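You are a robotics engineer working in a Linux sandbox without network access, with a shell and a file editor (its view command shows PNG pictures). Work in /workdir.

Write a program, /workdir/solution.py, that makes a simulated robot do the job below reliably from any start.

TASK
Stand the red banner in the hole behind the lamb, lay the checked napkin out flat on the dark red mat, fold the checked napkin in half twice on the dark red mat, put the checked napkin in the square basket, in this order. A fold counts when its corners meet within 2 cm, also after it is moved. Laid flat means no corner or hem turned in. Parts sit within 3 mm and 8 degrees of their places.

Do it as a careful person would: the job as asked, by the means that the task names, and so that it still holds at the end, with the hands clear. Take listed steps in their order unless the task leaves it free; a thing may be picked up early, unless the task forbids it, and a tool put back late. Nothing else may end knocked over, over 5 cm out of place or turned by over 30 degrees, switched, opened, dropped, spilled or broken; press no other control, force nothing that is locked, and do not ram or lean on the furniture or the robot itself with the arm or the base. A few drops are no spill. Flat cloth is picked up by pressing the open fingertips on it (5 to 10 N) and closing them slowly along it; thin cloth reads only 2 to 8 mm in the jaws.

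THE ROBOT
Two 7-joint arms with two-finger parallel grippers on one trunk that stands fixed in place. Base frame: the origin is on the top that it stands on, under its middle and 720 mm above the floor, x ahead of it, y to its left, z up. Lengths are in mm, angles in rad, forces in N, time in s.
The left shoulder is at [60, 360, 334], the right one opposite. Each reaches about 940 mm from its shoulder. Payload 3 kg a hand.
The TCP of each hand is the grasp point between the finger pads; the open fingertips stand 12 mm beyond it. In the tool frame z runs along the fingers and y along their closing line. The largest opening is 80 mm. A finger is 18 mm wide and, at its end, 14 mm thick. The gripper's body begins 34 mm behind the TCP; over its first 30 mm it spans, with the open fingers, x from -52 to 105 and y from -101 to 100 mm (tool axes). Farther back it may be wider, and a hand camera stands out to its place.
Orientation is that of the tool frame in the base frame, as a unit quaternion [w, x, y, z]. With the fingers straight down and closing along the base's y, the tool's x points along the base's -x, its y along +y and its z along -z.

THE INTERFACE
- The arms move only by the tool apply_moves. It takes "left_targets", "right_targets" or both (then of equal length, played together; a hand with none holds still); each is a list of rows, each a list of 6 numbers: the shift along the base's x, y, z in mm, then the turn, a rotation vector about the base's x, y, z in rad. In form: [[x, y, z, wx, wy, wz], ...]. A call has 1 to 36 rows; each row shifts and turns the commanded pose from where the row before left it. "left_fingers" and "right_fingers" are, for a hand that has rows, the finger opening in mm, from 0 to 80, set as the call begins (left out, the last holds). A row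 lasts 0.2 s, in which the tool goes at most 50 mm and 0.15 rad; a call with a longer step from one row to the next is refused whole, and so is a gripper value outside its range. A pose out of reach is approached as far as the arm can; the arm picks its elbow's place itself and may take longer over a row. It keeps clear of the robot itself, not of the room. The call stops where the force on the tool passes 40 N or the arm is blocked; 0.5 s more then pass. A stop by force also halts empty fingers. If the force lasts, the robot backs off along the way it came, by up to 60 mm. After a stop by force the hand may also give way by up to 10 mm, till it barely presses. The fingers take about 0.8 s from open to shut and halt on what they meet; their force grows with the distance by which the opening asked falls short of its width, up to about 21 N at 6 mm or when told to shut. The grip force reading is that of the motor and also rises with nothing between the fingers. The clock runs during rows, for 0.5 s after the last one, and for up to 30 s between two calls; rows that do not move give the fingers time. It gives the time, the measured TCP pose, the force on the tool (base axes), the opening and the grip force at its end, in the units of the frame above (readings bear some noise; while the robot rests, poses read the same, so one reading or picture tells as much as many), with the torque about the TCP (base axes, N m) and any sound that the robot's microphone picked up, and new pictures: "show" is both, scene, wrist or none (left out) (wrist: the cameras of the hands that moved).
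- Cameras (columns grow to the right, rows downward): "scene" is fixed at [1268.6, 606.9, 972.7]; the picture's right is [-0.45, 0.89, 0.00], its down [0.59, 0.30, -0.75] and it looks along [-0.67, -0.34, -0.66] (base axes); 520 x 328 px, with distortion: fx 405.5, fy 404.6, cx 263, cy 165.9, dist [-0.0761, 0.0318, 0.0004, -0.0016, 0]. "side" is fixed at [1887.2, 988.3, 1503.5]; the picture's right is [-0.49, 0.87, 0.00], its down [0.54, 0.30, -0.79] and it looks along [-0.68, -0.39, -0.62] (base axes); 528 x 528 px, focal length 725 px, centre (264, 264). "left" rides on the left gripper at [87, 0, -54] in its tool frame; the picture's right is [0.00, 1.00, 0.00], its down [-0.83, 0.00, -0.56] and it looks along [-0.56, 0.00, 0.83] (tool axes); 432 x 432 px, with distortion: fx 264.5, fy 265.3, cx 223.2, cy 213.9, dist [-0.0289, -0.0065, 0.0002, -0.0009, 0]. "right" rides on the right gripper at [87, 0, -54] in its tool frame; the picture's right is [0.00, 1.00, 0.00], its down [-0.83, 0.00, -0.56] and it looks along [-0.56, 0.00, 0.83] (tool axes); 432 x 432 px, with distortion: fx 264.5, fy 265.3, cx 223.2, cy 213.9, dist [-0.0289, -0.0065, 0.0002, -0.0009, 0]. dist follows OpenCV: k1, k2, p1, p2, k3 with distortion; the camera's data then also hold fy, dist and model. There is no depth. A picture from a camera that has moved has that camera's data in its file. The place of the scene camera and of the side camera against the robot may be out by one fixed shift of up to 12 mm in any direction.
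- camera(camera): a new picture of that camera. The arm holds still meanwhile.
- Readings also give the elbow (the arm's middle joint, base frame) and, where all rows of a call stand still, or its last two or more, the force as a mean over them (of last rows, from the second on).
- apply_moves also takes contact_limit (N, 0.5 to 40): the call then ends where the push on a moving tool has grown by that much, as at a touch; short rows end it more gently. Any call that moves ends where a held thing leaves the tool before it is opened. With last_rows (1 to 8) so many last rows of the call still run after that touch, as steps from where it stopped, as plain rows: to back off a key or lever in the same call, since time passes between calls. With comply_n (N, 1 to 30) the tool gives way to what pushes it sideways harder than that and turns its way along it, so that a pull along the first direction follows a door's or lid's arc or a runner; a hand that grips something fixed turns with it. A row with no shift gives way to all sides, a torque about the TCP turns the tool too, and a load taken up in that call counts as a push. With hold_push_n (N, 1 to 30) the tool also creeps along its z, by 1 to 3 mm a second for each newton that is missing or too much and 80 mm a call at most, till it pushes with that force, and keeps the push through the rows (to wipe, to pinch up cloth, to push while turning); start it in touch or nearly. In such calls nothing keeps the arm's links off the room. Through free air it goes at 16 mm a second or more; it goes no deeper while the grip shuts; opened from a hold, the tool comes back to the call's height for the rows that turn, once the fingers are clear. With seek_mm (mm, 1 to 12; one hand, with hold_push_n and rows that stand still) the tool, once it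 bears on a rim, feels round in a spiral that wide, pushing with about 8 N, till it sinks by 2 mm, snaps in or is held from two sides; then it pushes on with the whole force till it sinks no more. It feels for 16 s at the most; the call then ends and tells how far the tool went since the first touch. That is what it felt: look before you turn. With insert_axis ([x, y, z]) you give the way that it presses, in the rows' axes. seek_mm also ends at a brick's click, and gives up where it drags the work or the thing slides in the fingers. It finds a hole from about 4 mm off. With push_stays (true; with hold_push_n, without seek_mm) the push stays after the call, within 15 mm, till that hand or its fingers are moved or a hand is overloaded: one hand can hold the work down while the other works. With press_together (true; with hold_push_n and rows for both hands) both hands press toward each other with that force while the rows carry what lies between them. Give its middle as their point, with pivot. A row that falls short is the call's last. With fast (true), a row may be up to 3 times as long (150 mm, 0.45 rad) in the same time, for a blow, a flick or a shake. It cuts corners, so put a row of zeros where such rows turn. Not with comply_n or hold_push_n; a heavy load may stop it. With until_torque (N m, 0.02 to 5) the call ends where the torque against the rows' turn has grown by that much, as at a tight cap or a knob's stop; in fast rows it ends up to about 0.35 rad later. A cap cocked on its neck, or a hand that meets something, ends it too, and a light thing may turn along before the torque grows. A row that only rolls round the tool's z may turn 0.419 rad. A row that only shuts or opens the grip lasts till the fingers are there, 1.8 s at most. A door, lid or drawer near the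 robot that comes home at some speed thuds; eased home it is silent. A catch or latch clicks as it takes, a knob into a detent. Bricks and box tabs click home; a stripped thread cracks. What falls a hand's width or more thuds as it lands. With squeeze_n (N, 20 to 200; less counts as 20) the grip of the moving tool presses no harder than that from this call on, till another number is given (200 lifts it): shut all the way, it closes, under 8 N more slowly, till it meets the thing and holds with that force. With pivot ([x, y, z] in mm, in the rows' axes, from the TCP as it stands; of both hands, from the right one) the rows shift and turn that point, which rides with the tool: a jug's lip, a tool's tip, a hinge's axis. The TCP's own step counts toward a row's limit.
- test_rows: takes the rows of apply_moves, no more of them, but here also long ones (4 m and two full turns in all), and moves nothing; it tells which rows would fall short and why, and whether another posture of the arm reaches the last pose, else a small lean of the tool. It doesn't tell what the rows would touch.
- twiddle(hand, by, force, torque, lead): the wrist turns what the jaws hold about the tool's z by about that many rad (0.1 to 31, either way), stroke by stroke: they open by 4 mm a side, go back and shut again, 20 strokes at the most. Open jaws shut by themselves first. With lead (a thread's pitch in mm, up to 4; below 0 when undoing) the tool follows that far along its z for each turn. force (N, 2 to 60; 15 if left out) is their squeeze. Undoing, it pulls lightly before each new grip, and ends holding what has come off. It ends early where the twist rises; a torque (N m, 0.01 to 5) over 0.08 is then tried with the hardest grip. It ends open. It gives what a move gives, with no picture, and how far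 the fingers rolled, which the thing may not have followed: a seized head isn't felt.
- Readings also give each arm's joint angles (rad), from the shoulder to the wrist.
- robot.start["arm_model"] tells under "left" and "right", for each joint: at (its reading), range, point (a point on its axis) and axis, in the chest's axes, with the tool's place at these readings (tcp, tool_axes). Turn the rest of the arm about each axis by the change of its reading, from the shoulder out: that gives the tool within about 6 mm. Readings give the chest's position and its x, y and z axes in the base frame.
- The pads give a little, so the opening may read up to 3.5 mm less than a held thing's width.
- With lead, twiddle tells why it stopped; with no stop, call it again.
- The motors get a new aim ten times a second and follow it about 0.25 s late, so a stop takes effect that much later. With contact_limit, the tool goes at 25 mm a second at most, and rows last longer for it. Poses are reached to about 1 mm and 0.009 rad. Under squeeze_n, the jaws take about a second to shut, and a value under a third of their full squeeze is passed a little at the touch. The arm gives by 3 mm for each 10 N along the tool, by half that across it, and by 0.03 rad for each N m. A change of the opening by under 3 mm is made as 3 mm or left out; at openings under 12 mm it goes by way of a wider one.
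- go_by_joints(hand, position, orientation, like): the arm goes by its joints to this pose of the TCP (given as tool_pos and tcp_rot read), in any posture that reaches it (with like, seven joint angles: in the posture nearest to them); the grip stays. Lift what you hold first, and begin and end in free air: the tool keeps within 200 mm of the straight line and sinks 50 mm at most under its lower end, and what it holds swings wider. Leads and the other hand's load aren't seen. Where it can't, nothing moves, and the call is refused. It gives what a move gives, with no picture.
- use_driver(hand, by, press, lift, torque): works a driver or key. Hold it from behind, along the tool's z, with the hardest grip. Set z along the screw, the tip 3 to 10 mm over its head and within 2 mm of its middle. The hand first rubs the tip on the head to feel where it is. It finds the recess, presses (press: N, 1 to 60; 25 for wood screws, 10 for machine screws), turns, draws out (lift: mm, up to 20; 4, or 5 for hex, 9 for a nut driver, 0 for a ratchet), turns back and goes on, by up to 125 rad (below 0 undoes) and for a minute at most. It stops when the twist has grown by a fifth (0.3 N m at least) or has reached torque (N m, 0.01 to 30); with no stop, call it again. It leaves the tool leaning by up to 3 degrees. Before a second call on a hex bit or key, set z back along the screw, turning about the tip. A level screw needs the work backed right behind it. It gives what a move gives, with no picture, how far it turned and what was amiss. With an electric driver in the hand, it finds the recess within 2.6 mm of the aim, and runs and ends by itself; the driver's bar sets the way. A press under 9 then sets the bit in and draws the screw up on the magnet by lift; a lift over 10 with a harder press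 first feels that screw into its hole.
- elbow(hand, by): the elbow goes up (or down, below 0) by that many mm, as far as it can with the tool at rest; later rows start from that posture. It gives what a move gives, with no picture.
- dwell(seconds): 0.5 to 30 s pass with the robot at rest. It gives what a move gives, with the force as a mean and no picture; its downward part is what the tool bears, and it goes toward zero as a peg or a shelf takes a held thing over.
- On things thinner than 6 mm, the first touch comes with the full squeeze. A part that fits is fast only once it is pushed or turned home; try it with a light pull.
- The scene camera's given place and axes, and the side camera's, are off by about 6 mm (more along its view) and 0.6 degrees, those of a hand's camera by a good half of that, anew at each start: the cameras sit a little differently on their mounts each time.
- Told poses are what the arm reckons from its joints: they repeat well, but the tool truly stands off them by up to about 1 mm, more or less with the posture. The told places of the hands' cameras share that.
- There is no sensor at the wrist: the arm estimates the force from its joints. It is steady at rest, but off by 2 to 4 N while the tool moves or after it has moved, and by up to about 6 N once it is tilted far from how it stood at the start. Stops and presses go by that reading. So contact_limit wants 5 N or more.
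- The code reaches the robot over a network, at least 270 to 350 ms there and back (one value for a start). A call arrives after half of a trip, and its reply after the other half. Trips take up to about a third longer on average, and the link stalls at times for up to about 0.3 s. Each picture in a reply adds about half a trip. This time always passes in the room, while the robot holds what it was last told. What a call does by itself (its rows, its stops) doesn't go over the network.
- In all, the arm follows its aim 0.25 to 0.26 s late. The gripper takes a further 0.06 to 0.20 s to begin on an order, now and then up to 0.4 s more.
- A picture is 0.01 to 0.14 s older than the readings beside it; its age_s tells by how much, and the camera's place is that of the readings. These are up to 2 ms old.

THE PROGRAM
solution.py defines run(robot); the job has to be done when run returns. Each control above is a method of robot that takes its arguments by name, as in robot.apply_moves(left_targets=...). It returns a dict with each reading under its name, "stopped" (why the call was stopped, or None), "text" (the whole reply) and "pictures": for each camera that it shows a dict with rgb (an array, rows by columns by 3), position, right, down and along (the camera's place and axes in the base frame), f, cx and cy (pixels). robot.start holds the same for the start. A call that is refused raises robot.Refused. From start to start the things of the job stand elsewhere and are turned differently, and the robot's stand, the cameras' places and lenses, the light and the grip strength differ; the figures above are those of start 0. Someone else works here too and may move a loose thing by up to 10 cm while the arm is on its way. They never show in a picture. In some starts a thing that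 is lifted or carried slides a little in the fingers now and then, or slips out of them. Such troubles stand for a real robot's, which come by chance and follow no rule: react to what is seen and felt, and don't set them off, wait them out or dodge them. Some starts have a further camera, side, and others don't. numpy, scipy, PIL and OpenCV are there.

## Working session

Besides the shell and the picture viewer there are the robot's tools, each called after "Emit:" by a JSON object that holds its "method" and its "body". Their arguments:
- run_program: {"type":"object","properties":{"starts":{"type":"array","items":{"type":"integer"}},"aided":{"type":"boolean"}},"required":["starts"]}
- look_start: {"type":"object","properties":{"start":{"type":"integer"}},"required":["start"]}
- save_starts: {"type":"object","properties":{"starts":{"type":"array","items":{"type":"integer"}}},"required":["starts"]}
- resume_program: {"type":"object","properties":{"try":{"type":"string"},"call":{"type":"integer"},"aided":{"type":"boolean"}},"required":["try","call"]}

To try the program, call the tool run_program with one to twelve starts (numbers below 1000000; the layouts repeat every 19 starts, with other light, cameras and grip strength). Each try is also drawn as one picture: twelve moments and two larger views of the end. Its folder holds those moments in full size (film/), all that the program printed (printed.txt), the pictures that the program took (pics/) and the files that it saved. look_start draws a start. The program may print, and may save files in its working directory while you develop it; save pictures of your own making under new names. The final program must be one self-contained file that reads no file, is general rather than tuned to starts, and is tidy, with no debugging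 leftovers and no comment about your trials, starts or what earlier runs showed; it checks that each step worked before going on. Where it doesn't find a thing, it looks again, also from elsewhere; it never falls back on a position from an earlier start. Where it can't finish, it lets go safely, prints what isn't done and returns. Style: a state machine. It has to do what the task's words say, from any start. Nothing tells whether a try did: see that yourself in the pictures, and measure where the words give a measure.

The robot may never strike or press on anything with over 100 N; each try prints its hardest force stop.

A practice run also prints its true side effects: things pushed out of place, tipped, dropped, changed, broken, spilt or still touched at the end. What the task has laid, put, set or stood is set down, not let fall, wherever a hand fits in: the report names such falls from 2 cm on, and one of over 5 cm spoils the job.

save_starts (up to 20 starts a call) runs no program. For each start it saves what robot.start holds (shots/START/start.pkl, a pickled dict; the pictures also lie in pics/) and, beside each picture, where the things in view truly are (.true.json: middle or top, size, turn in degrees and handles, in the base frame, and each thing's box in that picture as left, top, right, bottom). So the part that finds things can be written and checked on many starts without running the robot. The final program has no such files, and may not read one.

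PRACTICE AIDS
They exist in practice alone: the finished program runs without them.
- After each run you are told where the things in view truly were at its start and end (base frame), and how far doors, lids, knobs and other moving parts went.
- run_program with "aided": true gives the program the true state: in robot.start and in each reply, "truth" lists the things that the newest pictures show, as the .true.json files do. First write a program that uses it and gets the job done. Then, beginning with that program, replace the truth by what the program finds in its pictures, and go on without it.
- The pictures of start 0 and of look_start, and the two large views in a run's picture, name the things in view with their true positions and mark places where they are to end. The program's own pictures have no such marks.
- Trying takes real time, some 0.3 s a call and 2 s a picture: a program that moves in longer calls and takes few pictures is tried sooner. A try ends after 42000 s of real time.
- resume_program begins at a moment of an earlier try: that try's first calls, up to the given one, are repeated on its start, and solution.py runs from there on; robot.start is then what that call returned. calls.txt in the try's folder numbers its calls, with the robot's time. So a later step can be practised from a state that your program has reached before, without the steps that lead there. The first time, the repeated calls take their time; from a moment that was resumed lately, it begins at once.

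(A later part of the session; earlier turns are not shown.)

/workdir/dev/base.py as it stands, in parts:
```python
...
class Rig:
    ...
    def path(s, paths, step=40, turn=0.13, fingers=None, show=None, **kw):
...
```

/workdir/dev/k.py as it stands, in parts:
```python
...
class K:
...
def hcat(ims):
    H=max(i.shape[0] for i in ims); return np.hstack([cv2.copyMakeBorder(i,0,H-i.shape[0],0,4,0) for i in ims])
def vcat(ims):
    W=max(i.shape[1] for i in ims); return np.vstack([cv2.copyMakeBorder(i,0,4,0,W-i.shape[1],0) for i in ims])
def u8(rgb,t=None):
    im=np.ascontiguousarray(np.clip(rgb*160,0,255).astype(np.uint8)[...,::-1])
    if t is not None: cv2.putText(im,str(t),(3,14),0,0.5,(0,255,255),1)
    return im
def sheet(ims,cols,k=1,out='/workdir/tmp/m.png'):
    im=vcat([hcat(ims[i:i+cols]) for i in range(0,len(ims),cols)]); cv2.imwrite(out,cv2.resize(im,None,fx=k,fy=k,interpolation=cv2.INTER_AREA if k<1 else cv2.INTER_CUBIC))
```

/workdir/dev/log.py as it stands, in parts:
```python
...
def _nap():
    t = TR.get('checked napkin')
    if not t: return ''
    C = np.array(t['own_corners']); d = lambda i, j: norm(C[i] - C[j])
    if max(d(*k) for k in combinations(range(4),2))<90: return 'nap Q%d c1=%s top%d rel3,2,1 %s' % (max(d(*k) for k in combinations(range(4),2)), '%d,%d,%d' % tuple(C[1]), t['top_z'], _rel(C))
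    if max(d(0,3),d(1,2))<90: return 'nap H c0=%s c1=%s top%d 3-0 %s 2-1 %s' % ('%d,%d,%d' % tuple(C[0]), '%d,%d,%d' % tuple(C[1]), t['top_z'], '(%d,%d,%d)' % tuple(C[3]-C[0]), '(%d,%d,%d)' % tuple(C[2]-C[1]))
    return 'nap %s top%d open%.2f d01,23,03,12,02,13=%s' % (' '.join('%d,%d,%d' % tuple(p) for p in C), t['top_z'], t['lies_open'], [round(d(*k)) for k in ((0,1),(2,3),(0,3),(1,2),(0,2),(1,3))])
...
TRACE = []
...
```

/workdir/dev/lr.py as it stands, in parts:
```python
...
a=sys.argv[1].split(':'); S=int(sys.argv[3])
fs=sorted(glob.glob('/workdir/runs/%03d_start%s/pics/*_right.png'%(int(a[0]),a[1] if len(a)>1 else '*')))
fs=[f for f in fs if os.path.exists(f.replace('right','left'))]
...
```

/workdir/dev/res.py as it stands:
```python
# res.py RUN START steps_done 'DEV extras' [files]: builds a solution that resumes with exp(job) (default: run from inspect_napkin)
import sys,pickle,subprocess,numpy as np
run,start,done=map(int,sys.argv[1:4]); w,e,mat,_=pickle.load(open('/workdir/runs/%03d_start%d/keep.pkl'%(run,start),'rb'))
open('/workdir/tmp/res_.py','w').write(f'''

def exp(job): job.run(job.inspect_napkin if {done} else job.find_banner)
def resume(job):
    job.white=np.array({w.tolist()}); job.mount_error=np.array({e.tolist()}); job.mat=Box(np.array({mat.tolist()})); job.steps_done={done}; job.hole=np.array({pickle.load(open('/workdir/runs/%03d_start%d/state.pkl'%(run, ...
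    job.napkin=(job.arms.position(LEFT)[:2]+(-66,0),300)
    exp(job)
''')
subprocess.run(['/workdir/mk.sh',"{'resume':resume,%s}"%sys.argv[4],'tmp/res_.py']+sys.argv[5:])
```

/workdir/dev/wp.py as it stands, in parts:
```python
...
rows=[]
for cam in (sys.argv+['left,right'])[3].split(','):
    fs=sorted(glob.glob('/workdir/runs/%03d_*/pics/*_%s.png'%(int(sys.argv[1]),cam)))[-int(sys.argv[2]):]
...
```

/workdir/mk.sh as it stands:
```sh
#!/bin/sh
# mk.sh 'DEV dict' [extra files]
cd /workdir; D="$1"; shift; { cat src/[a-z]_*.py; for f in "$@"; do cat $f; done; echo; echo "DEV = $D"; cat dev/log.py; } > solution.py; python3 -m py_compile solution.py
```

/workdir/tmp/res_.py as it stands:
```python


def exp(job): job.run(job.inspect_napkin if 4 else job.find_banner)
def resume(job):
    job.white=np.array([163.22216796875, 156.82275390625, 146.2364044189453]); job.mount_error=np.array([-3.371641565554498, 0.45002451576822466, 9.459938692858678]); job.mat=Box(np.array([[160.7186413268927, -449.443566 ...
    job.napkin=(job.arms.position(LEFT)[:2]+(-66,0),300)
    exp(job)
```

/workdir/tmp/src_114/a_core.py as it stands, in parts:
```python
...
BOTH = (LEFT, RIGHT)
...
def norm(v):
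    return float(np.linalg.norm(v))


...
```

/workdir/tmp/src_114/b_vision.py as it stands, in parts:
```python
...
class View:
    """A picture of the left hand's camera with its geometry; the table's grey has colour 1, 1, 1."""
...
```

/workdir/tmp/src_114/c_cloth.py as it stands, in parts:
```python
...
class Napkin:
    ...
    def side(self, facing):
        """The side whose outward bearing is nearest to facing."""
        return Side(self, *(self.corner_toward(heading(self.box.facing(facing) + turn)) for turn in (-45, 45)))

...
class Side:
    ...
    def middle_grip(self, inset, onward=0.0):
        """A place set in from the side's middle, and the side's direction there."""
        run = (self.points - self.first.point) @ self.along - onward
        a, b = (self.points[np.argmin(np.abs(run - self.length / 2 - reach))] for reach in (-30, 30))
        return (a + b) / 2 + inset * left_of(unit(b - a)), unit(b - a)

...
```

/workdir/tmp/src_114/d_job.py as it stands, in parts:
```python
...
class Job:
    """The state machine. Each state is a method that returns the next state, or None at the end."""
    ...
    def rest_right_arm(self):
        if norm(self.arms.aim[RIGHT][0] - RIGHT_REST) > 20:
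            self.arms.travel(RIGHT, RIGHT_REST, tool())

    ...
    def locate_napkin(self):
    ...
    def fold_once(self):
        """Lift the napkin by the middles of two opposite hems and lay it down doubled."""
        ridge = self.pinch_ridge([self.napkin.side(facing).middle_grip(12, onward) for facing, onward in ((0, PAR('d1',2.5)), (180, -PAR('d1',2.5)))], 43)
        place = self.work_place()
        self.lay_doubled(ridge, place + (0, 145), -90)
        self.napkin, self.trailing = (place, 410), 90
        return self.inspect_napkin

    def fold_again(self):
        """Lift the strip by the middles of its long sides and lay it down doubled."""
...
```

View /workdir/tmp/m.png

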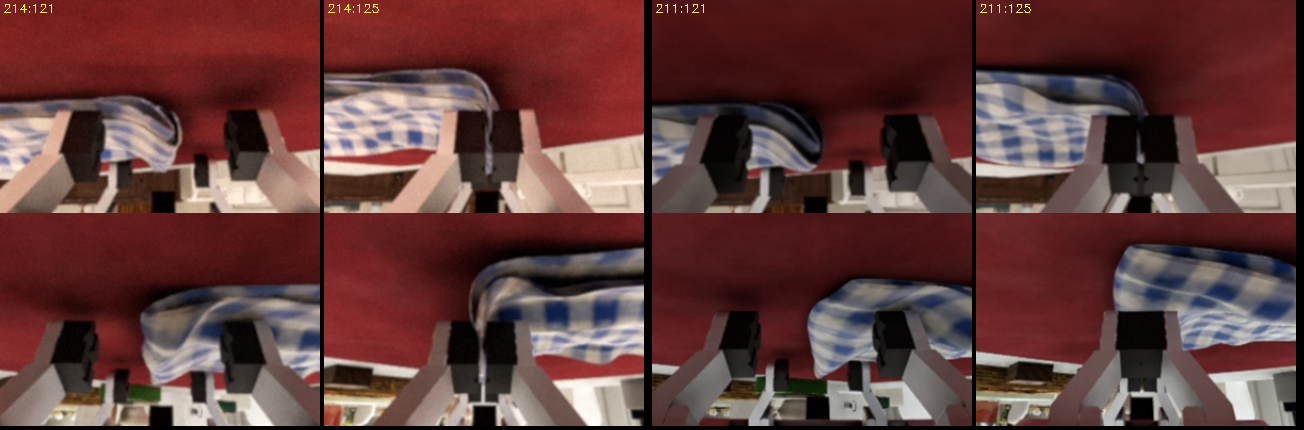

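```bash
cd /workdir; sed -i "s/PAR('d1',2.5)/PAR('d1',0)/g" src/d_job.py; grep -h "fold_again after" runs/106_start*/log.txt runs/112_start*/log.txt runs/101_start*/log.txt | awk '{printf "%s ",$5}'; ls -d runs/106_* runs/112_* runs/101_* | tr '\n' ' '; grep -A3 "nap H" runs/112_start211/log.txt | head -8
cat > dev/x40.py <<'E'

def exp(self):
    arms = self.arms; STATE[0]='y'
    def say(tag):
        self.rest_right_arm(); self.napkin=self.locate_napkin(); print(tag,*TRACE,_nap()[4:].replace('rel3,2,1',''),self.napkin.box.size.round()); TRACE.clear()
    say('start'); STATE[0]='x'
    ch=Job.check_holding
    def c(s,h): TRACE.append('g%.1f,%.1f' % tuple(map(arms.opening, BOTH))); ch(s,h)
    Job.check_holding=c
    print('width %.0f' % norm(self.napkin.side(90).middle_grip(0)[0]-self.napkin.side(270).middle_grip(0)[0]))
    self.fold_again(); STATE[0]='y'; say('')
E
python3 dev/res.py 112 211 3 "'pics':['x'],'on':2,'len':124" dev/x40.py
```

```text
70 69 69 70 69 72 69 70 70 73 84 69 69 108 69 70 73 70 69 71 69 70 69 69 69 69 runs/101_start190 runs/101_start191 runs/101_start192 runs/101_start193 runs/101_start194 runs/101_start195 runs/106_start196 runs/106_start197 runs/106_start198 runs/106_start199 runs/106_start200 runs/106_start201 runs/106_start202 runs/106_start203 runs/106_start204 runs/106_start205 runs/106_start206 runs/106_start207 runs/112_start208 runs/112_start209 runs/112_start210 runs/112_start211 runs/112_start212 runs/112_start213 runs/112_start214 runs/112_start215       nap H c0=626,17,5 c1=326,18,6 top16 3-0 (-9,-5,0) 2-1 (-4,-5,0)
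  #70 t217 l [510.5, -57.8, 295.6] F[-2, -1, 1] w80.0 j0.3 
   seen share 0.496 box [312. 155.] sides [(152, 6, 84), (304, 7, 77), (151, 3, 87), (308, 3, 81)] corners [[619.0, -136.0], [626.0, 16.0], [322.0, 17.0], [312.0, -134.0]]
== fold_again after call 70
```

Emit:
{"method": "resume_program", "body": {"try": "112_start211", "call": 70, "aided": true}}

```text
start 211: the program ran to its end; ended at 267 s after 16 calls; force stops 0; side effects: none; picture: runs/119_start211/film.png
truly, at the start (base frame, mm): plaster lamb middle [277.0, 204.0, 40.0], turned -178.0 degrees; easter banner middle [411.0, 214.0, 73.0], turned -78.0 degrees; checked napkin middle [599.0, 322.0, 11.0], its own corners [[504.0, 440.0, 1.0], [507.0, 224.0, 1.0], [690.0, 192.0, 1.0], [683.0, 427.0, 1.0]], 48% lying open; dark red mat top [414.0, -145.0, 4.0], turned -89.0 degrees; square basket top [361.0, 413.0, 5.0], turned -90.0 degrees; square basket middle [361.0, 413.0, 15.0], turned -90.0 degrees; white egg middle [546.0, 742.0, 71.0], turned 0.0 degrees; dark red mat middle [414.0, -145.0, 2.0], turned -89.0 degrees; banner block middle [406.0, 241.0, 12.0], turned -78.0 degrees; boiled egg tray middle [520.0, 820.0, 50.0], turned 90.0 degrees
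truly, at the end (base frame, mm): plaster lamb middle [277.0, 204.0, 40.0], turned -177.0 degrees; easter banner middle [345.0, 192.0, 71.0], turned -31.0 degrees; checked napkin middle [450.0, -126.0, 12.0], its own corners [[349.0, -120.0, 5.0], [355.0, -134.0, 9.0], [354.0, -141.0, 7.0], [352.0, -130.0, 5.0]], 27% lying open; dark red mat top [414.0, -145.0, 4.0], turned -89.0 degrees; square basket top [361.0, 413.0, 5.0], turned -90.0 degrees; dark red mat middle [414.0, -145.0, 2.0], turned -89.0 degrees; small t-shirt middle [369.0, -584.0, 52.0], its own corners (two of the hem, then the upper outer ends) [[479.0, -559.0, 55.0], [476.0, -634.0, 49.0], [397.0, -651.0, 51.0], [400.0, -521.0, 52.0]], the middle of its top edge [480.0, -582.0, 51.0], 29% lying open; folded t-shirt middle [376.0, -582.0, 31.0], turned -89.0 degrees; folded t-shirt middle [387.0, -589.0, 10.0], turned -91.0 degrees; banner block middle [405.0, 240.0, 12.0], turned -78.0 degrees
start H c0=626,17,5 c1=326,18,6 top16 3-0 (-9,-5,0) 2-1 (-4,-5,0) [312. 155.]
width 150
 g2.4,1.8 g2.2,1.8 fold Q21 c1=355,-134,9 top32  (-5,-9,0)(-11,-18,2)(-6,-14,4) [165. 153.]
t=267 real 73
```

```bash
cd /workdir; python3 dev/res.py 112 211 3 "'pics':['x'],'on':2,'len':140" dev/x40.py
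```

```text
(no output)
```

Emit:
{"method": "resume_program", "body": {"try": "112_start211", "call": 70, "aided": true}}

```text
start 211: the program ran to its end; ended at 267 s after 16 calls; force stops 0; side effects: none; picture: runs/120_start211/film.png
truly, at the start (base frame, mm): plaster lamb middle [277.0, 204.0, 40.0], turned -178.0 degrees; easter banner middle [411.0, 214.0, 73.0], turned -78.0 degrees; checked napkin middle [599.0, 322.0, 11.0], its own corners [[504.0, 440.0, 1.0], [507.0, 224.0, 1.0], [690.0, 192.0, 1.0], [683.0, 427.0, 1.0]], 48% lying open; dark red mat top [414.0, -145.0, 4.0], turned -89.0 degrees; square basket top [361.0, 413.0, 5.0], turned -90.0 degrees; square basket middle [361.0, 413.0, 15.0], turned -90.0 degrees; white egg middle [546.0, 742.0, 71.0], turned 0.0 degrees; dark red mat middle [414.0, -145.0, 2.0], turned -89.0 degrees; banner block middle [406.0, 241.0, 12.0], turned -78.0 degrees; boiled egg tray middle [520.0, 820.0, 50.0], turned 90.0 degrees
truly, at the end (base frame, mm): plaster lamb middle [277.0, 204.0, 40.0], turned -177.0 degrees; easter banner middle [345.0, 192.0, 71.0], turned -31.0 degrees; checked napkin middle [447.0, -122.0, 7.0], its own corners [[353.0, -114.0, 5.0], [339.0, -116.0, 6.0], [338.0, -118.0, 6.0], [358.0, -129.0, 5.0]], 30% lying open; dark red mat top [414.0, -145.0, 4.0], turned -89.0 degrees; square basket top [361.0, 413.0, 5.0], turned -90.0 degrees; dark red mat middle [414.0, -145.0, 2.0], turned -89.0 degrees; small t-shirt middle [369.0, -584.0, 52.0], its own corners (two of the hem, then the upper outer ends) [[479.0, -559.0, 55.0], [476.0, -634.0, 49.0], [397.0, -651.0, 51.0], [400.0, -521.0, 52.0]], the middle of its top edge [480.0, -582.0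, 51.0], 29% lying open; folded t-shirt middle [376.0, -582.0, 31.0], turned -89.0 degrees; folded t-shirt middle [387.0, -589.0, 10.0], turned -91.0 degrees; banner block middle [405.0, 240.0, 12.0], turned -78.0 degrees
start H c0=626,17,5 c1=326,18,6 top16 3-0 (-9,-5,0) 2-1 (-4,-5,0) [312. 155.]
width 150
 g2.5,2.1 g2.5,2.1 fold Q23 c1=339,-116,6 top24  (-7,-14,0)(-13,8,1)(-11,8,1) [170. 162.]
t=266 real 85
```

```bash
cd /workdir/dev; cat > lr2.py <<'E'
# lr2.py RUN,RUN[:start] slice size [cams]: wrist pictures taken together, one row per run and camera
from k import *
import os
S=int(sys.argv[3]); rows=[]; cams=(sys.argv+['left,right'])[4].split(',')
for a in sys.argv[1].split(','):
  a=a.split(':')
  for d in sorted(glob.glob('/workdir/runs/%03d_start%s'%(int(a[0]),a[1] if len(a)>1 else '*'))):
    fs=[f for f in sorted(glob.glob(d+'/pics/*_right.png')) if os.path.exists(f.replace('right','left')) and not f.endswith('000_right.png')]; fs=eval('np.array(fs)[%s]'%sys.argv[2])
    for c in cams:
        ims=[cv2.resize(cv2.imread(f.replace('right',c))[170:390,90:350],(S,S*22//26),interpolation=cv2.INTER_AREA)[::-1,::-1].copy() for f in fs]
        for im,f in zip(ims,fs): cv2.putText(im,a[0]+' '+d[-3:]+c[0]+f.split('/')[-1][:3],(3,12),0,0.4,(0,255,255),1)
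        rows.append(hcat(ims))
PER=max(1,1330//rows[0].shape[1]); cv2.imwrite('/workdir/tmp/m.png',vcat([hcat(rows[i:i+PER]) for i in range(0,len(rows),PER)]))
E
cut -c1-130 ../runs/120_start211/log.txt | grep '#' | head -14; python3 lr2.py 119,120 2:8 216
```

```text
  #1 t219 l [510.2, -56.9, 211.9] F[-1, 0, 0] w80.0 j0.3 
  #2 t221 l [516.4, -57.3, 284.6] F[-1, -1, 0] w80.0 j0.3 
  #3 t225 l [472.2, 14.5, 200.5] F[2, 0, 1] w46.0 j0.5 
  #4 t230 r [474.5, -126.2, 199.6] F[0, 1, 1] w45.9 j-0.3 
  #5 t232 l [472.3, 14.0, 50.0] F[1, 0, 0] w46.0 j0.5 | r [474.5, -126.6, 50.3] F[0, 0, 1] w45.9 j-0.2 
  #6 t235 l [473.1, 14.0, 20.2] F[-1, 1, 5] w45.9 j0.5 | r [474.9, -126.0, 20.1] F[-3, 0, 7] w45.8 j-0.1 
  #7 t238 l [473.2, 13.8, 20.1] F[-1, 1, 5] w2.5 j0.5 | r [475.5, -126.3, 20.2] F[1, 1, 6] w2.1 j-0.1 
  #8 t239 l [473.3, 14.0, 34.7] F[0, 1, 0] w2.5 j0.5 | r [474.3, -125.8, 34.5] F[0, 1, 0] w2.1 j-0.2 
  #9 t242 l [472.2, 14.1, 170.8] F[0, 0, 0] w2.5 j0.6 | r [474.1, -126.4, 170.5] F[-1, 0, 1] w2.1 j-0.3 
  #10 t247 l [279.5, -190.0, 171.2] F[-1, 0, 1] w2.5 j-0.1 | r [380.0, -290.2, 170.3] F[-1, 2, 1] w2.1 j-0.5 
  #11 t253 l [439.9, -30.1, 23.6] F[-1, -1, 3] w2.5 j-0.2 | r [540.0, -130.4, 22.4] F[-2, 2, 3] w2.2 j-0.3 
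  #12 t254 l [443.0, -26.6, 22.8] F[-1, 0, 0] w15.4 j-0.2 | r [543.5, -127.3, 22.1] F[-1, 2, 2] w15.1 j-0.3 
  #13 t255 l [446.1, -22.6, 22.8] F[0, 0, 0] w27.4 j-0.2 | r [546.3, -123.9, 22.4] F[-1, 2, 2] w28.2 j-0.3 
  #14 t257 l [446.7, -23.0, 200.5] F[0, 0, 1] w27.4 j0.5 | r [546.5, -123.9, 199.6] F[1, 1, 0] w28.2 j-0.4 Traceback (most recent call last):
  File "/workdir/dev/lr2.py", line 12, in <module>
    rows.append(hcat(ims))
                ~~~~^^^^^
  File "/workdir/dev/k.py", line 15, in hcat
    H=max(i.shape[0] for i in ims); return np.hstack([cv2.copyMakeBorder(i,0,H-i.shape[0],0,4,0) for i in ims])
ValueError: max() iterable argument is empty
```

View /workdir/tmp/m.png

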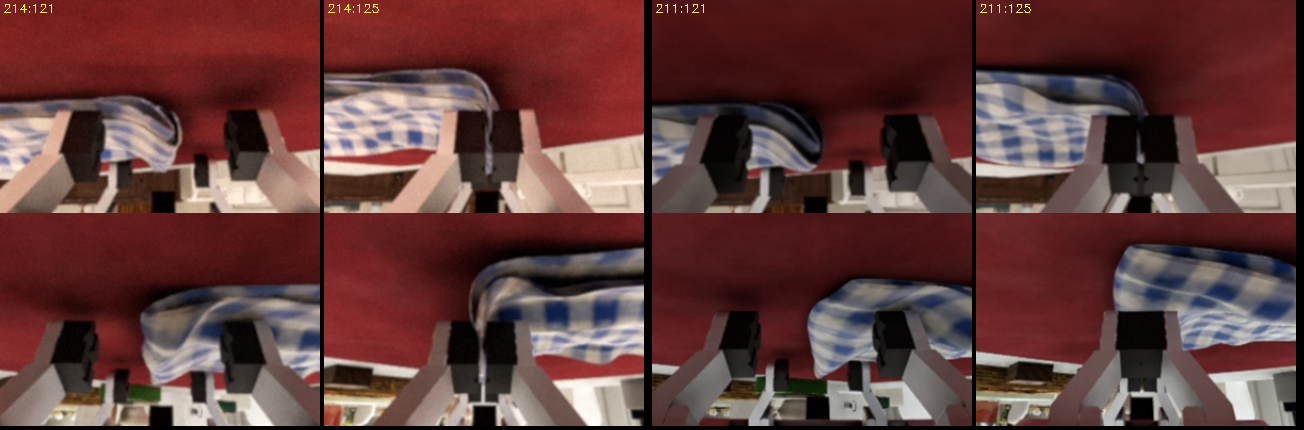

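```bash
cd /workdir; python3 dev/res.py 112 211 3 "'pics':['fold_again'],'on':2,'len':140" dev/x40.py
```

```text
(no output)
```

Emit:
{"method": "resume_program", "body": {"try": "112_start211", "call": 70, "aided": true}}

```text
start 211: the program ran to its end; ended at 245 s after 8 calls; force stops 0; side effects: checked napkin is still touched; picture: runs/121_start211/film.png
truly, at the start (base frame, mm): plaster lamb middle [277.0, 204.0, 40.0], turned -178.0 degrees; easter banner middle [411.0, 214.0, 73.0], turned -78.0 degrees; checked napkin middle [599.0, 322.0, 11.0], its own corners [[504.0, 440.0, 1.0], [507.0, 224.0, 1.0], [690.0, 192.0, 1.0], [683.0, 427.0, 1.0]], 48% lying open; dark red mat top [414.0, -145.0, 4.0], turned -89.0 degrees; square basket top [361.0, 413.0, 5.0], turned -90.0 degrees; square basket middle [361.0, 413.0, 15.0], turned -90.0 degrees; white egg middle [546.0, 742.0, 71.0], turned 0.0 degrees; dark red mat middle [414.0, -145.0, 2.0], turned -89.0 degrees; banner block middle [406.0, 241.0, 12.0], turned -78.0 degrees; boiled egg tray middle [520.0, 820.0, 50.0], turned 90.0 degrees
truly, at the end (base frame, mm): plaster lamb middle [277.0, 204.0, 40.0], turned -177.0 degrees; easter banner middle [345.0, 192.0, 71.0], turned -31.0 degrees; checked napkin middle [463.0, -51.0, 9.0], its own corners [[609.0, 15.0, 5.0], [346.0, 39.0, 6.0], [344.0, 35.0, 6.0], [601.0, 8.0, 5.0]], 47% lying open; dark red mat top [414.0, -145.0, 4.0], turned -89.0 degrees; square basket top [361.0, 413.0, 5.0], turned -90.0 degrees; dark red mat middle [414.0, -145.0, 2.0], turned -89.0 degrees; banner block middle [405.0, 240.0, 12.0], turned -78.0 degrees; square basket middle [361.0, 413.0, 15.0], turned -90.0 degrees
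start H c0=626,17,5 c1=326,18,6 top16 3-0 (-9,-5,0) 2-1 (-4,-5,0) [312. 155.]
width 150
)
                        ~~~~~~~~~~~~~^^^^^
  File "solution.py", line 1329, in resume
    exp(job)
    ~~~^^^^^
  File "solution.py", line 1340, in exp
    self.fold_again(); STATE[0]='y'; say('')
    ~~~~~~~~~~~~~~~^^
  File "solution.py", line 1395, in g
    try: return f(self)
                ~^^^^^^
  File "solution.py", line 1201, in fold_again
    ridge = self.pinch_ridge([(grip, hems.along), (opposite, hems.along)], 46)
  File "solution.py", line 1068, in pinch_ridge
    self.check_holding(BOTH)
    ~~~~~~~~~~~~~~~~~~^^^^^^
  File "solution.py", line 1337, in c
    def c(s,h): TRACE.append('g%.1f,%.1f' % tuple(map(arms.opening, BOTH))); ch(s,h)
                                                                             ~~^^^^^
  File "solution.py", line 1058, in check_holding
    raise Setback(f'the {hand} hand holds no cloth')
<run_path>.Setback: the right hand holds no cloth

g2.7,0.0 fold t=245 real 60
```

```bash
cd /workdir; python3 dev/res.py 112 211 3 "'pics':['fold_again'],'on':-5,'len':146" dev/x40.py
```

```text
(no output)
```

Emit:
{"method": "resume_program", "body": {"try": "112_start211", "call": 70, "aided": true}}

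```text
start 211: the program ran to its end; ended at 242 s after 8 calls; force stops 0; side effects: checked napkin is still touched; picture: runs/122_start211/film.png
truly, at the start (base frame, mm): plaster lamb middle [277.0, 204.0, 40.0], turned -178.0 degrees; easter banner middle [411.0, 214.0, 73.0], turned -78.0 degrees; checked napkin middle [599.0, 322.0, 11.0], its own corners [[504.0, 440.0, 1.0], [507.0, 224.0, 1.0], [690.0, 192.0, 1.0], [683.0, 427.0, 1.0]], 48% lying open; dark red mat top [414.0, -145.0, 4.0], turned -89.0 degrees; square basket top [361.0, 413.0, 5.0], turned -90.0 degrees; square basket middle [361.0, 413.0, 15.0], turned -90.0 degrees; white egg middle [546.0, 742.0, 71.0], turned 0.0 degrees; dark red mat middle [414.0, -145.0, 2.0], turned -89.0 degrees; banner block middle [406.0, 241.0, 12.0], turned -78.0 degrees; boiled egg tray middle [520.0, 820.0, 50.0], turned 90.0 degrees
truly, at the end (base frame, mm): plaster lamb middle [277.0, 204.0, 40.0], turned -177.0 degrees; easter banner middle [345.0, 192.0, 71.0], turned -31.0 degrees; checked napkin middle [470.0, -50.0, 9.0], its own corners [[606.0, 35.0, 5.0], [345.0, 31.0, 6.0], [342.0, 28.0, 6.0], [601.0, 25.0, 5.0]], 48% lying open; dark red mat top [414.0, -145.0, 4.0], turned -89.0 degrees; square basket top [361.0, 413.0, 5.0], turned -90.0 degrees; dark red mat middle [414.0, -145.0, 2.0], turned -89.0 degrees; banner block middle [405.0, 240.0, 12.0], turned -78.0 degrees; square basket middle [361.0, 413.0, 15.0], turned -90.0 degrees
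start H c0=626,17,5 c1=326,18,6 top16 3-0 (-9,-5,0) 2-1 (-4,-5,0) [312. 155.]
width 151
)
                        ~~~~~~~~~~~~~^^^^^
  File "solution.py", line 1329, in resume
    exp(job)
    ~~~^^^^^
  File "solution.py", line 1340, in exp
    self.fold_again(); STATE[0]='y'; say('')
    ~~~~~~~~~~~~~~~^^
  File "solution.py", line 1395, in g
    try: return f(self)
                ~^^^^^^
  File "solution.py", line 1201, in fold_again
    ridge = self.pinch_ridge([(grip, hems.along), (opposite, hems.along)], 46)
  File "solution.py", line 1068, in pinch_ridge
    self.check_holding(BOTH)
    ~~~~~~~~~~~~~~~~~~^^^^^^
  File "solution.py", line 1337, in c
    def c(s,h): TRACE.append('g%.1f,%.1f' % tuple(map(arms.opening, BOTH))); ch(s,h)
                                                                             ~~^^^^^
  File "solution.py", line 1058, in check_holding
    raise Setback(f'the {hand} hand holds no cloth')
<run_path>.Setback: the right hand holds no cloth

g2.5,0.0 fold t=241 real 38
```

```bash
cd /workdir/dev; python3 lr2.py 121,122 "[2,3,4,6,8,10]" 216
```

```text
Traceback (most recent call last):
  File "/workdir/dev/lr2.py", line 8, in <module>
    fs=[f for f in sorted(glob.glob(d+'/pics/*_right.png')) if os.path.exists(f.replace('right','left')) and not f.endswith('000_right.png')]; fs=eval('np.array(fs)[%s]'%sys.argv[2])
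                                                                                                                                                  ~~~~^^^^^^^^^^^^^^^^^^^^^^^^^^^^^^^^
  File "<string>", line 1, in <module>
IndexError: index 4 is out of bounds for axis 0 with size 4
```

View /workdir/tmp/m.png

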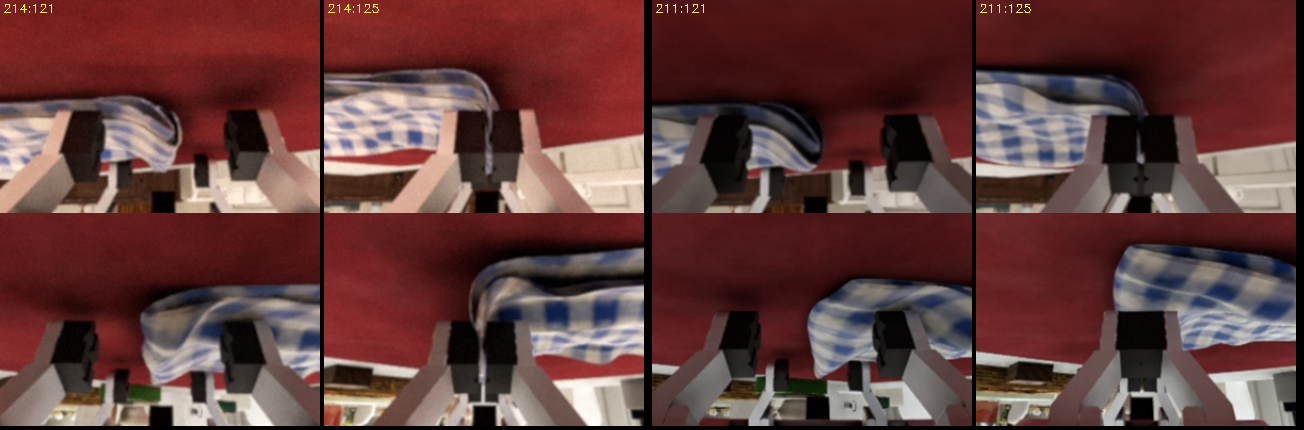

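```bash
cd /workdir/dev; rm ../tmp/m.png; sed -i '1a import os\nif os.path.exists("/workdir/tmp/m.png") and "keep" not in os.environ: os.remove("/workdir/tmp/m.png")' k.py; python3 lr2.py 121,122 ":" 300
```

```text
(no output)
```

View /workdir/tmp/m.png

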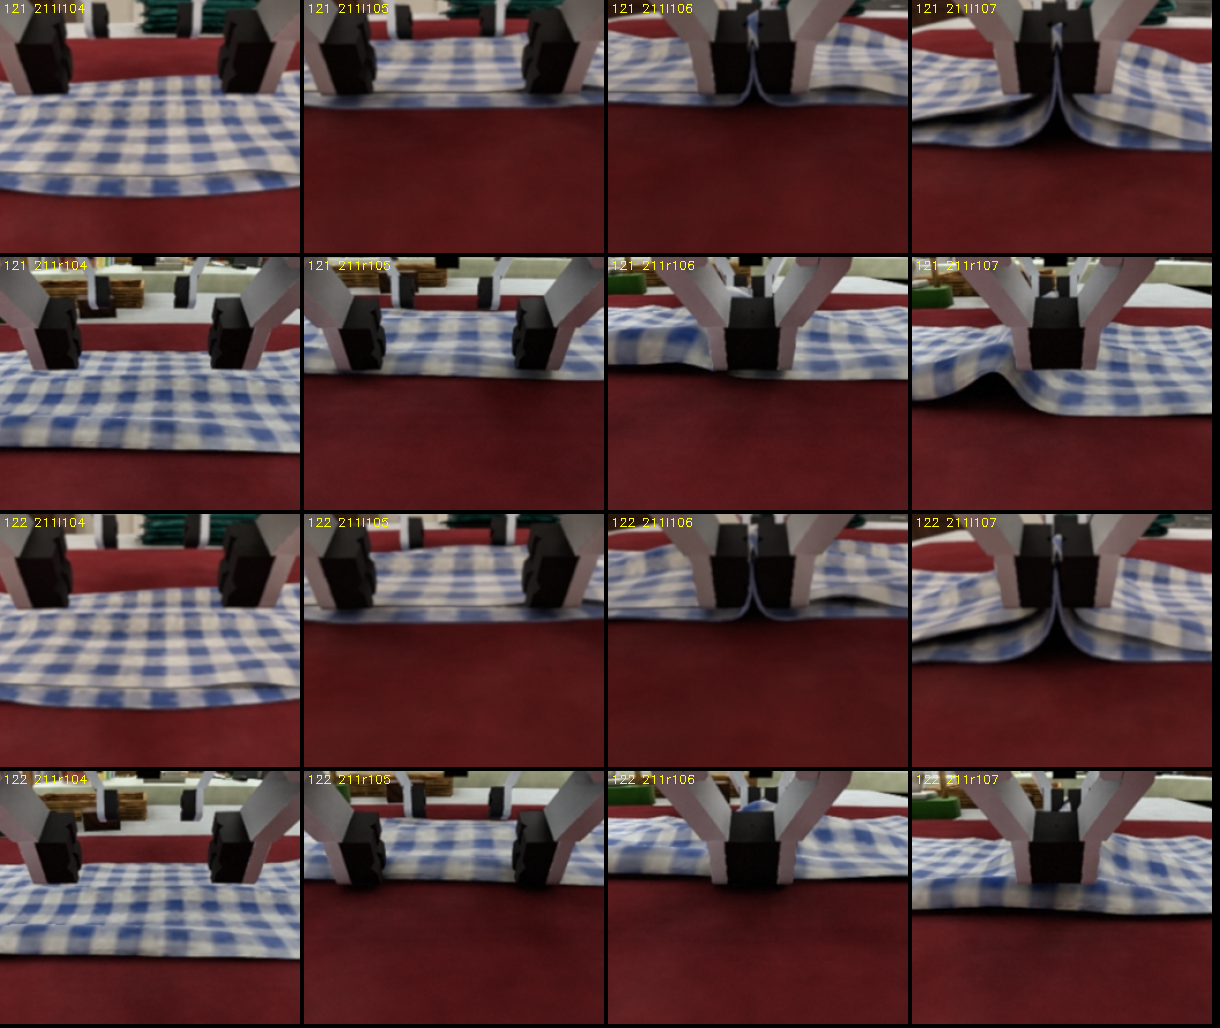

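```bash
cd /workdir; cat > dev/jj.py <<'E'
# jj.py RUN: extreme joint-3 per state
import sys,glob,re
for d in sorted(glob.glob('/workdir/runs/%03d_start%s'%(int(sys.argv[1]),(sys.argv+['*'])[2]))):
    out=[];cur=None
    for l in open(d+'/log.txt'):
        if l.startswith('=='):
            if 'inspect' not in l: cur=[l.split()[1][:6],0,0]; out.append(cur)
        elif cur:
            for h,j in re.findall(r'([lr]) \[[^|]*? j(-?[\d.]+)',l):
                i=1+(h=='r'); cur[i]=max(cur[i],float(j),key=abs)
    print(d[-3:],' '.join('%s:%.1f/%.1f'%tuple(c) for c in out[4:]))
E
python3 dev/jj.py 112 '2[01][491]'; grep -E "elbow" runs/112_start209/log.txt | cut -c1-80; sed -n '/== fold_once/,/== fold_again/p' runs/112_start209/log.txt | grep -E "==| r " | cut -c1-150 | sed -n 1,24p; sed -n '/== bring/,/== insp/p' runs/112_start21[24]/log.txt | grep '#' | cut -c1-190 | head -24
```

```text
209 check_:0.4/0.0 fetch_:0.3/0.0 spread:0.5/-0.7 smooth:0.4/-0.7 fold_o:0.4/-0.7 spread:0.4/-0.7 smooth:0.4/-0.7 fold_o:0.5/-0.7 fold_a:0.7/-2.3 nip_co:0.4/0.0 bring_:0.2/0.0 draw_i:0.5/-2.3
211 check_:0.4/0.0 fetch_:0.3/0.0 spread:0.5/-0.4 smooth:0.4/-0.4 fold_o:0.4/-0.3 fold_a:0.6/-0.5 nip_co:0.4/0.0 bring_:0.2/0.0 draw_i:-0.5/-0.4 draw_i:0.3/-0.7 nip_co:-0.1/0.0 return:0.2/0.0
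214 check_:0.3/0.0 fetch_:0.3/0.0 spread:0.4/-0.5 smooth:0.4/-0.5 fold_o:0.4/-0.4 fold_a:0.6/-0.6 nip_co:0.4/0.0 bring_:0.4/-0.5 bring_:0.4/0.0 draw_i:0.7/-0.7 nip_co:0.6/0.0 return:1.3/0.0
  #88 elbow right -0.667 -0.668 [600.8, -215.7, 199.1]
  #110 elbow left 0.653 0.653 [471.9, 9.5, 199.4]
  #112 elbow right -1.183 -1.183 [475.5, -115.4, 198.8]
  #139 elbow right -1.95 -2.452 [546.9, -123.7, 200.6]
== fold_once after call 55
  #57 t185 r [619.6, -30.4, 200.7] F[2, -1, 1] w42.7 j-0.4 
  #58 t187 l [346.7, -50.0, 49.9] F[1, 1, 0] w42.5 j0.3 | r [620.1, -30.7, 51.2] F[1, -1, 1] w42.7 j-0.3 
  #59 t190 l [346.9, -50.8, 18.4] F[0, 3, 8] w42.3 j0.2 | r [621.0, -30.7, 17.7] F[0, 0, 4] w42.7 j-0.3 
  #60 t194 l [347.1, -51.1, 18.5] F[0, 0, 8] w2.0 j0.2 | r [621.1, -31.3, 17.5] F[1, -1, 4] w0.0 j-0.3 
  #61 t196 l [346.3, -50.4, 34.1] F[2, 1, 0] w2.0 j0.2 | r [620.9, -31.3, 34.5] F[1, 0, 1] w0.0 j-0.3 
  #62 t197 l [346.3, -50.5, 34.2] F[2, 1, 0] w2.0 j0.2 | r [621.0, -31.3, 34.6] F[1, 0, 1] w0.0 j-0.3 
  #63 t198 l [346.3, -50.5, 34.1] F[1, 1, 0] w43.9 j0.2 | r [620.6, -30.2, 34.6] F[0, -1, 2] w43.7 j-0.3 
  #64 t199 l [346.1, -50.8, 90.3] F[2, 2, 0] w43.9 j0.3 | r [620.4, -31.1, 90.4] F[2, -1, 2] w43.7 j-0.3 
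  #65 t201 l [346.1, -51.0, 90.1] F[2, 2, 0] w79.7 j0.3 | r [620.7, -30.8, 90.5] F[2, 0, 1] w79.7 j-0.3 
  #66 t203 l [345.7, -50.4, 200.3] F[2, 0, 1] w79.7 j0.4 | r [620.5, -30.4, 200.8] F[1, 0, 0] w79.7 j-0.4 
== inspect_napkin after call 66
  #67 t209 r [479.9, -480.8, 299.2] F[1, 0, 0] w79.7 j-0.7 
== spread_napkin after call 68
  #70 t222 r [625.7, -139.5, 200.4] F[1, 0, 1] w46.8 j-0.5 
  #71 t225 l [353.4, -151.3, 49.9] F[1, 1, 0] w46.8 j0.3 | r [626.1, -140.4, 50.9] F[1, -1, 2] w46.8 j-0.4 
  #72 t228 l [355.1, -152.3, 18.7] F[0, 1, 6] w46.9 j0.2 | r [624.8, -139.4, 18.0] F[-1, -1, 6] w46.8 j-0.4 
  #73 t231 l [355.4, -152.1, 18.7] F[1, -1, 5] w2.0 j0.2 | r [625.1, -139.8, 17.9] F[1, 0, 6] w2.0 j-0.4 
  #74 t233 l [355.0, -151.3, 34.5] F[2, 1, -1] w2.0 j0.3 | r [624.8, -139.7, 34.2] F[0, 0, 0] w2.0 j-0.4 
  #75 t237 l [328.9, 129.9, 310.8] F[1, 1, -1] w2.0 j0.2 | r [601.1, 131.2, 309.5] F[1, -2, 1] w2.0 j-0.4 
  #76 t245 l [329.5, -148.2, 18.5] F[3, 2, 5] w2.0 j0.3 | r [601.9, -146.9, 17.8] F[1, 3, 5] w2.0 j-0.4 
  #77 t246 l [329.7, -152.4, 18.5] F[2, 4, 7] w2.0 j0.3 | r [602.2, -150.3, 17.8] F[1, 2, 5] w2.0 j-0.4 
  #78 t248 l [329.8, -160.3, 18.4] F[2, 3, 5] w15.0 j0.3 | r [601.3, -158.6, 17.7] F[1, 1, 5] w14.6 j-0.4 
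  #79 t250 l [330.0, -167.7, 18.4] F[2, 3, 5] w28.1 j0.3 | r [601.9, -166.4, 17.6] F[0, 3, 6] w27.7 j-0.4 
  #92 t309 l [471.7, 412.7, 66.8] F[-1, 1, 0] w25.9 j-0.0 
  #93 t312 l [472.1, 412.3, 21.2] F[1, 0, 1] w25.9 j-0.0 
  #94 t313 l [472.0, 412.4, 21.4] F[1, 0, 0] w5.0 j-0.0 
  #95 t321 l [693.4, 39.4, 66.8] F[-1, 0, 0] w5.0 j0.2 
  #96 t325 l [693.6, -50.1, 26.0] F[1, 0, 0] w5.0 j0.2 
  #97 t326 l [693.5, -50.3, 25.9] F[1, 0, 1] w22.1 j0.2 
  #98 t328 l [693.7, -49.7, 80.0] F[0, 0, -1] w22.1 j0.2 
  #87 t297 l [469.3, 411.2, 66.2] F[-1, 0, 2] w25.5 j-0.0 
  #88 t299 l [469.7, 411.3, 21.1] F[0, 1, 2] w25.5 j-0.0 
  #89 t301 l [469.8, 411.3, 21.3] F[0, 0, 2] w5.1 j-0.0 
  #90 t304 l [635.0, 410.8, 63.0] F[-2, 1, 1] w0.0 j-0.0 stopped in row 14 (left hand): the held thing left the tool; the commanded pose is now the measured one
  #91 t306 l [635.2, 410.7, 63.1] F[-3, 1, 0] w44.0 j-0.0 | r [480.3, -478.7, 300.7] F[0, 0, -1] w44.2 j-0.5 
  #92 t307 l [634.7, 410.8, 89.4] F[0, 0, 1] w44.0 j-0.0 
  #93 t308 l [635.0, 410.8, 89.6] F[0, 0, 2] w80.1 j-0.0 | r [480.3, -478.7, 300.7] F[0, 0, -1] w80.1 j-0.5 
  #94 t310 l [635.0, 410.9, 200.4] F[0, 1, 1] w80.1 j-0.0 
  #97 t324 l [596.6, 409.5, 66.2] F[1, 1, 0] w25.7 j0.1 
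  #98 t327 l [596.8, 410.1, 21.5] F[0, 1, 2] w25.7 j0.1 
  #99 t328 l [596.7, 410.3, 21.7] F[-1, 0, 3] w5.1 j0.1 
  #100 t336 l [691.4, -39.5, 50.8] F[0, 0, 0] w5.1 j0.3 
  #101 t339 l [691.3, -39.1, 25.8] F[1, 1, -1] w5.1 j0.3 
  #102 t340 l [691.2, -39.1, 25.8] F[0, 1, 1] w22.0 j0.3 
  #103 t342 l [690.6, -39.2, 80.1] F[0, 0, -1] w22.0 j0.4 
```

```bash
cd /workdir/dev; cat > t1.py <<'E'
from k import *
ims=[]
k=K(112,215)
for n,st,q in k.keep:
    if n in (71,85,86) or (st=='inspect_napkin' and 80<n<90):
        v=View(q,k.white,k.err); ims.append(u8(v.rgb,n))
k=K(112,209)
L=[(n,q) for n,st,q in k.keep if st=='inspect_basket' and n>145]
for n,q in L[:2]: ims.append(u8(View(q,k.white,k.err).rgb,n))
sheet(ims,5,0.62)
E
python3 t1.py
```

```text
(no output)
```

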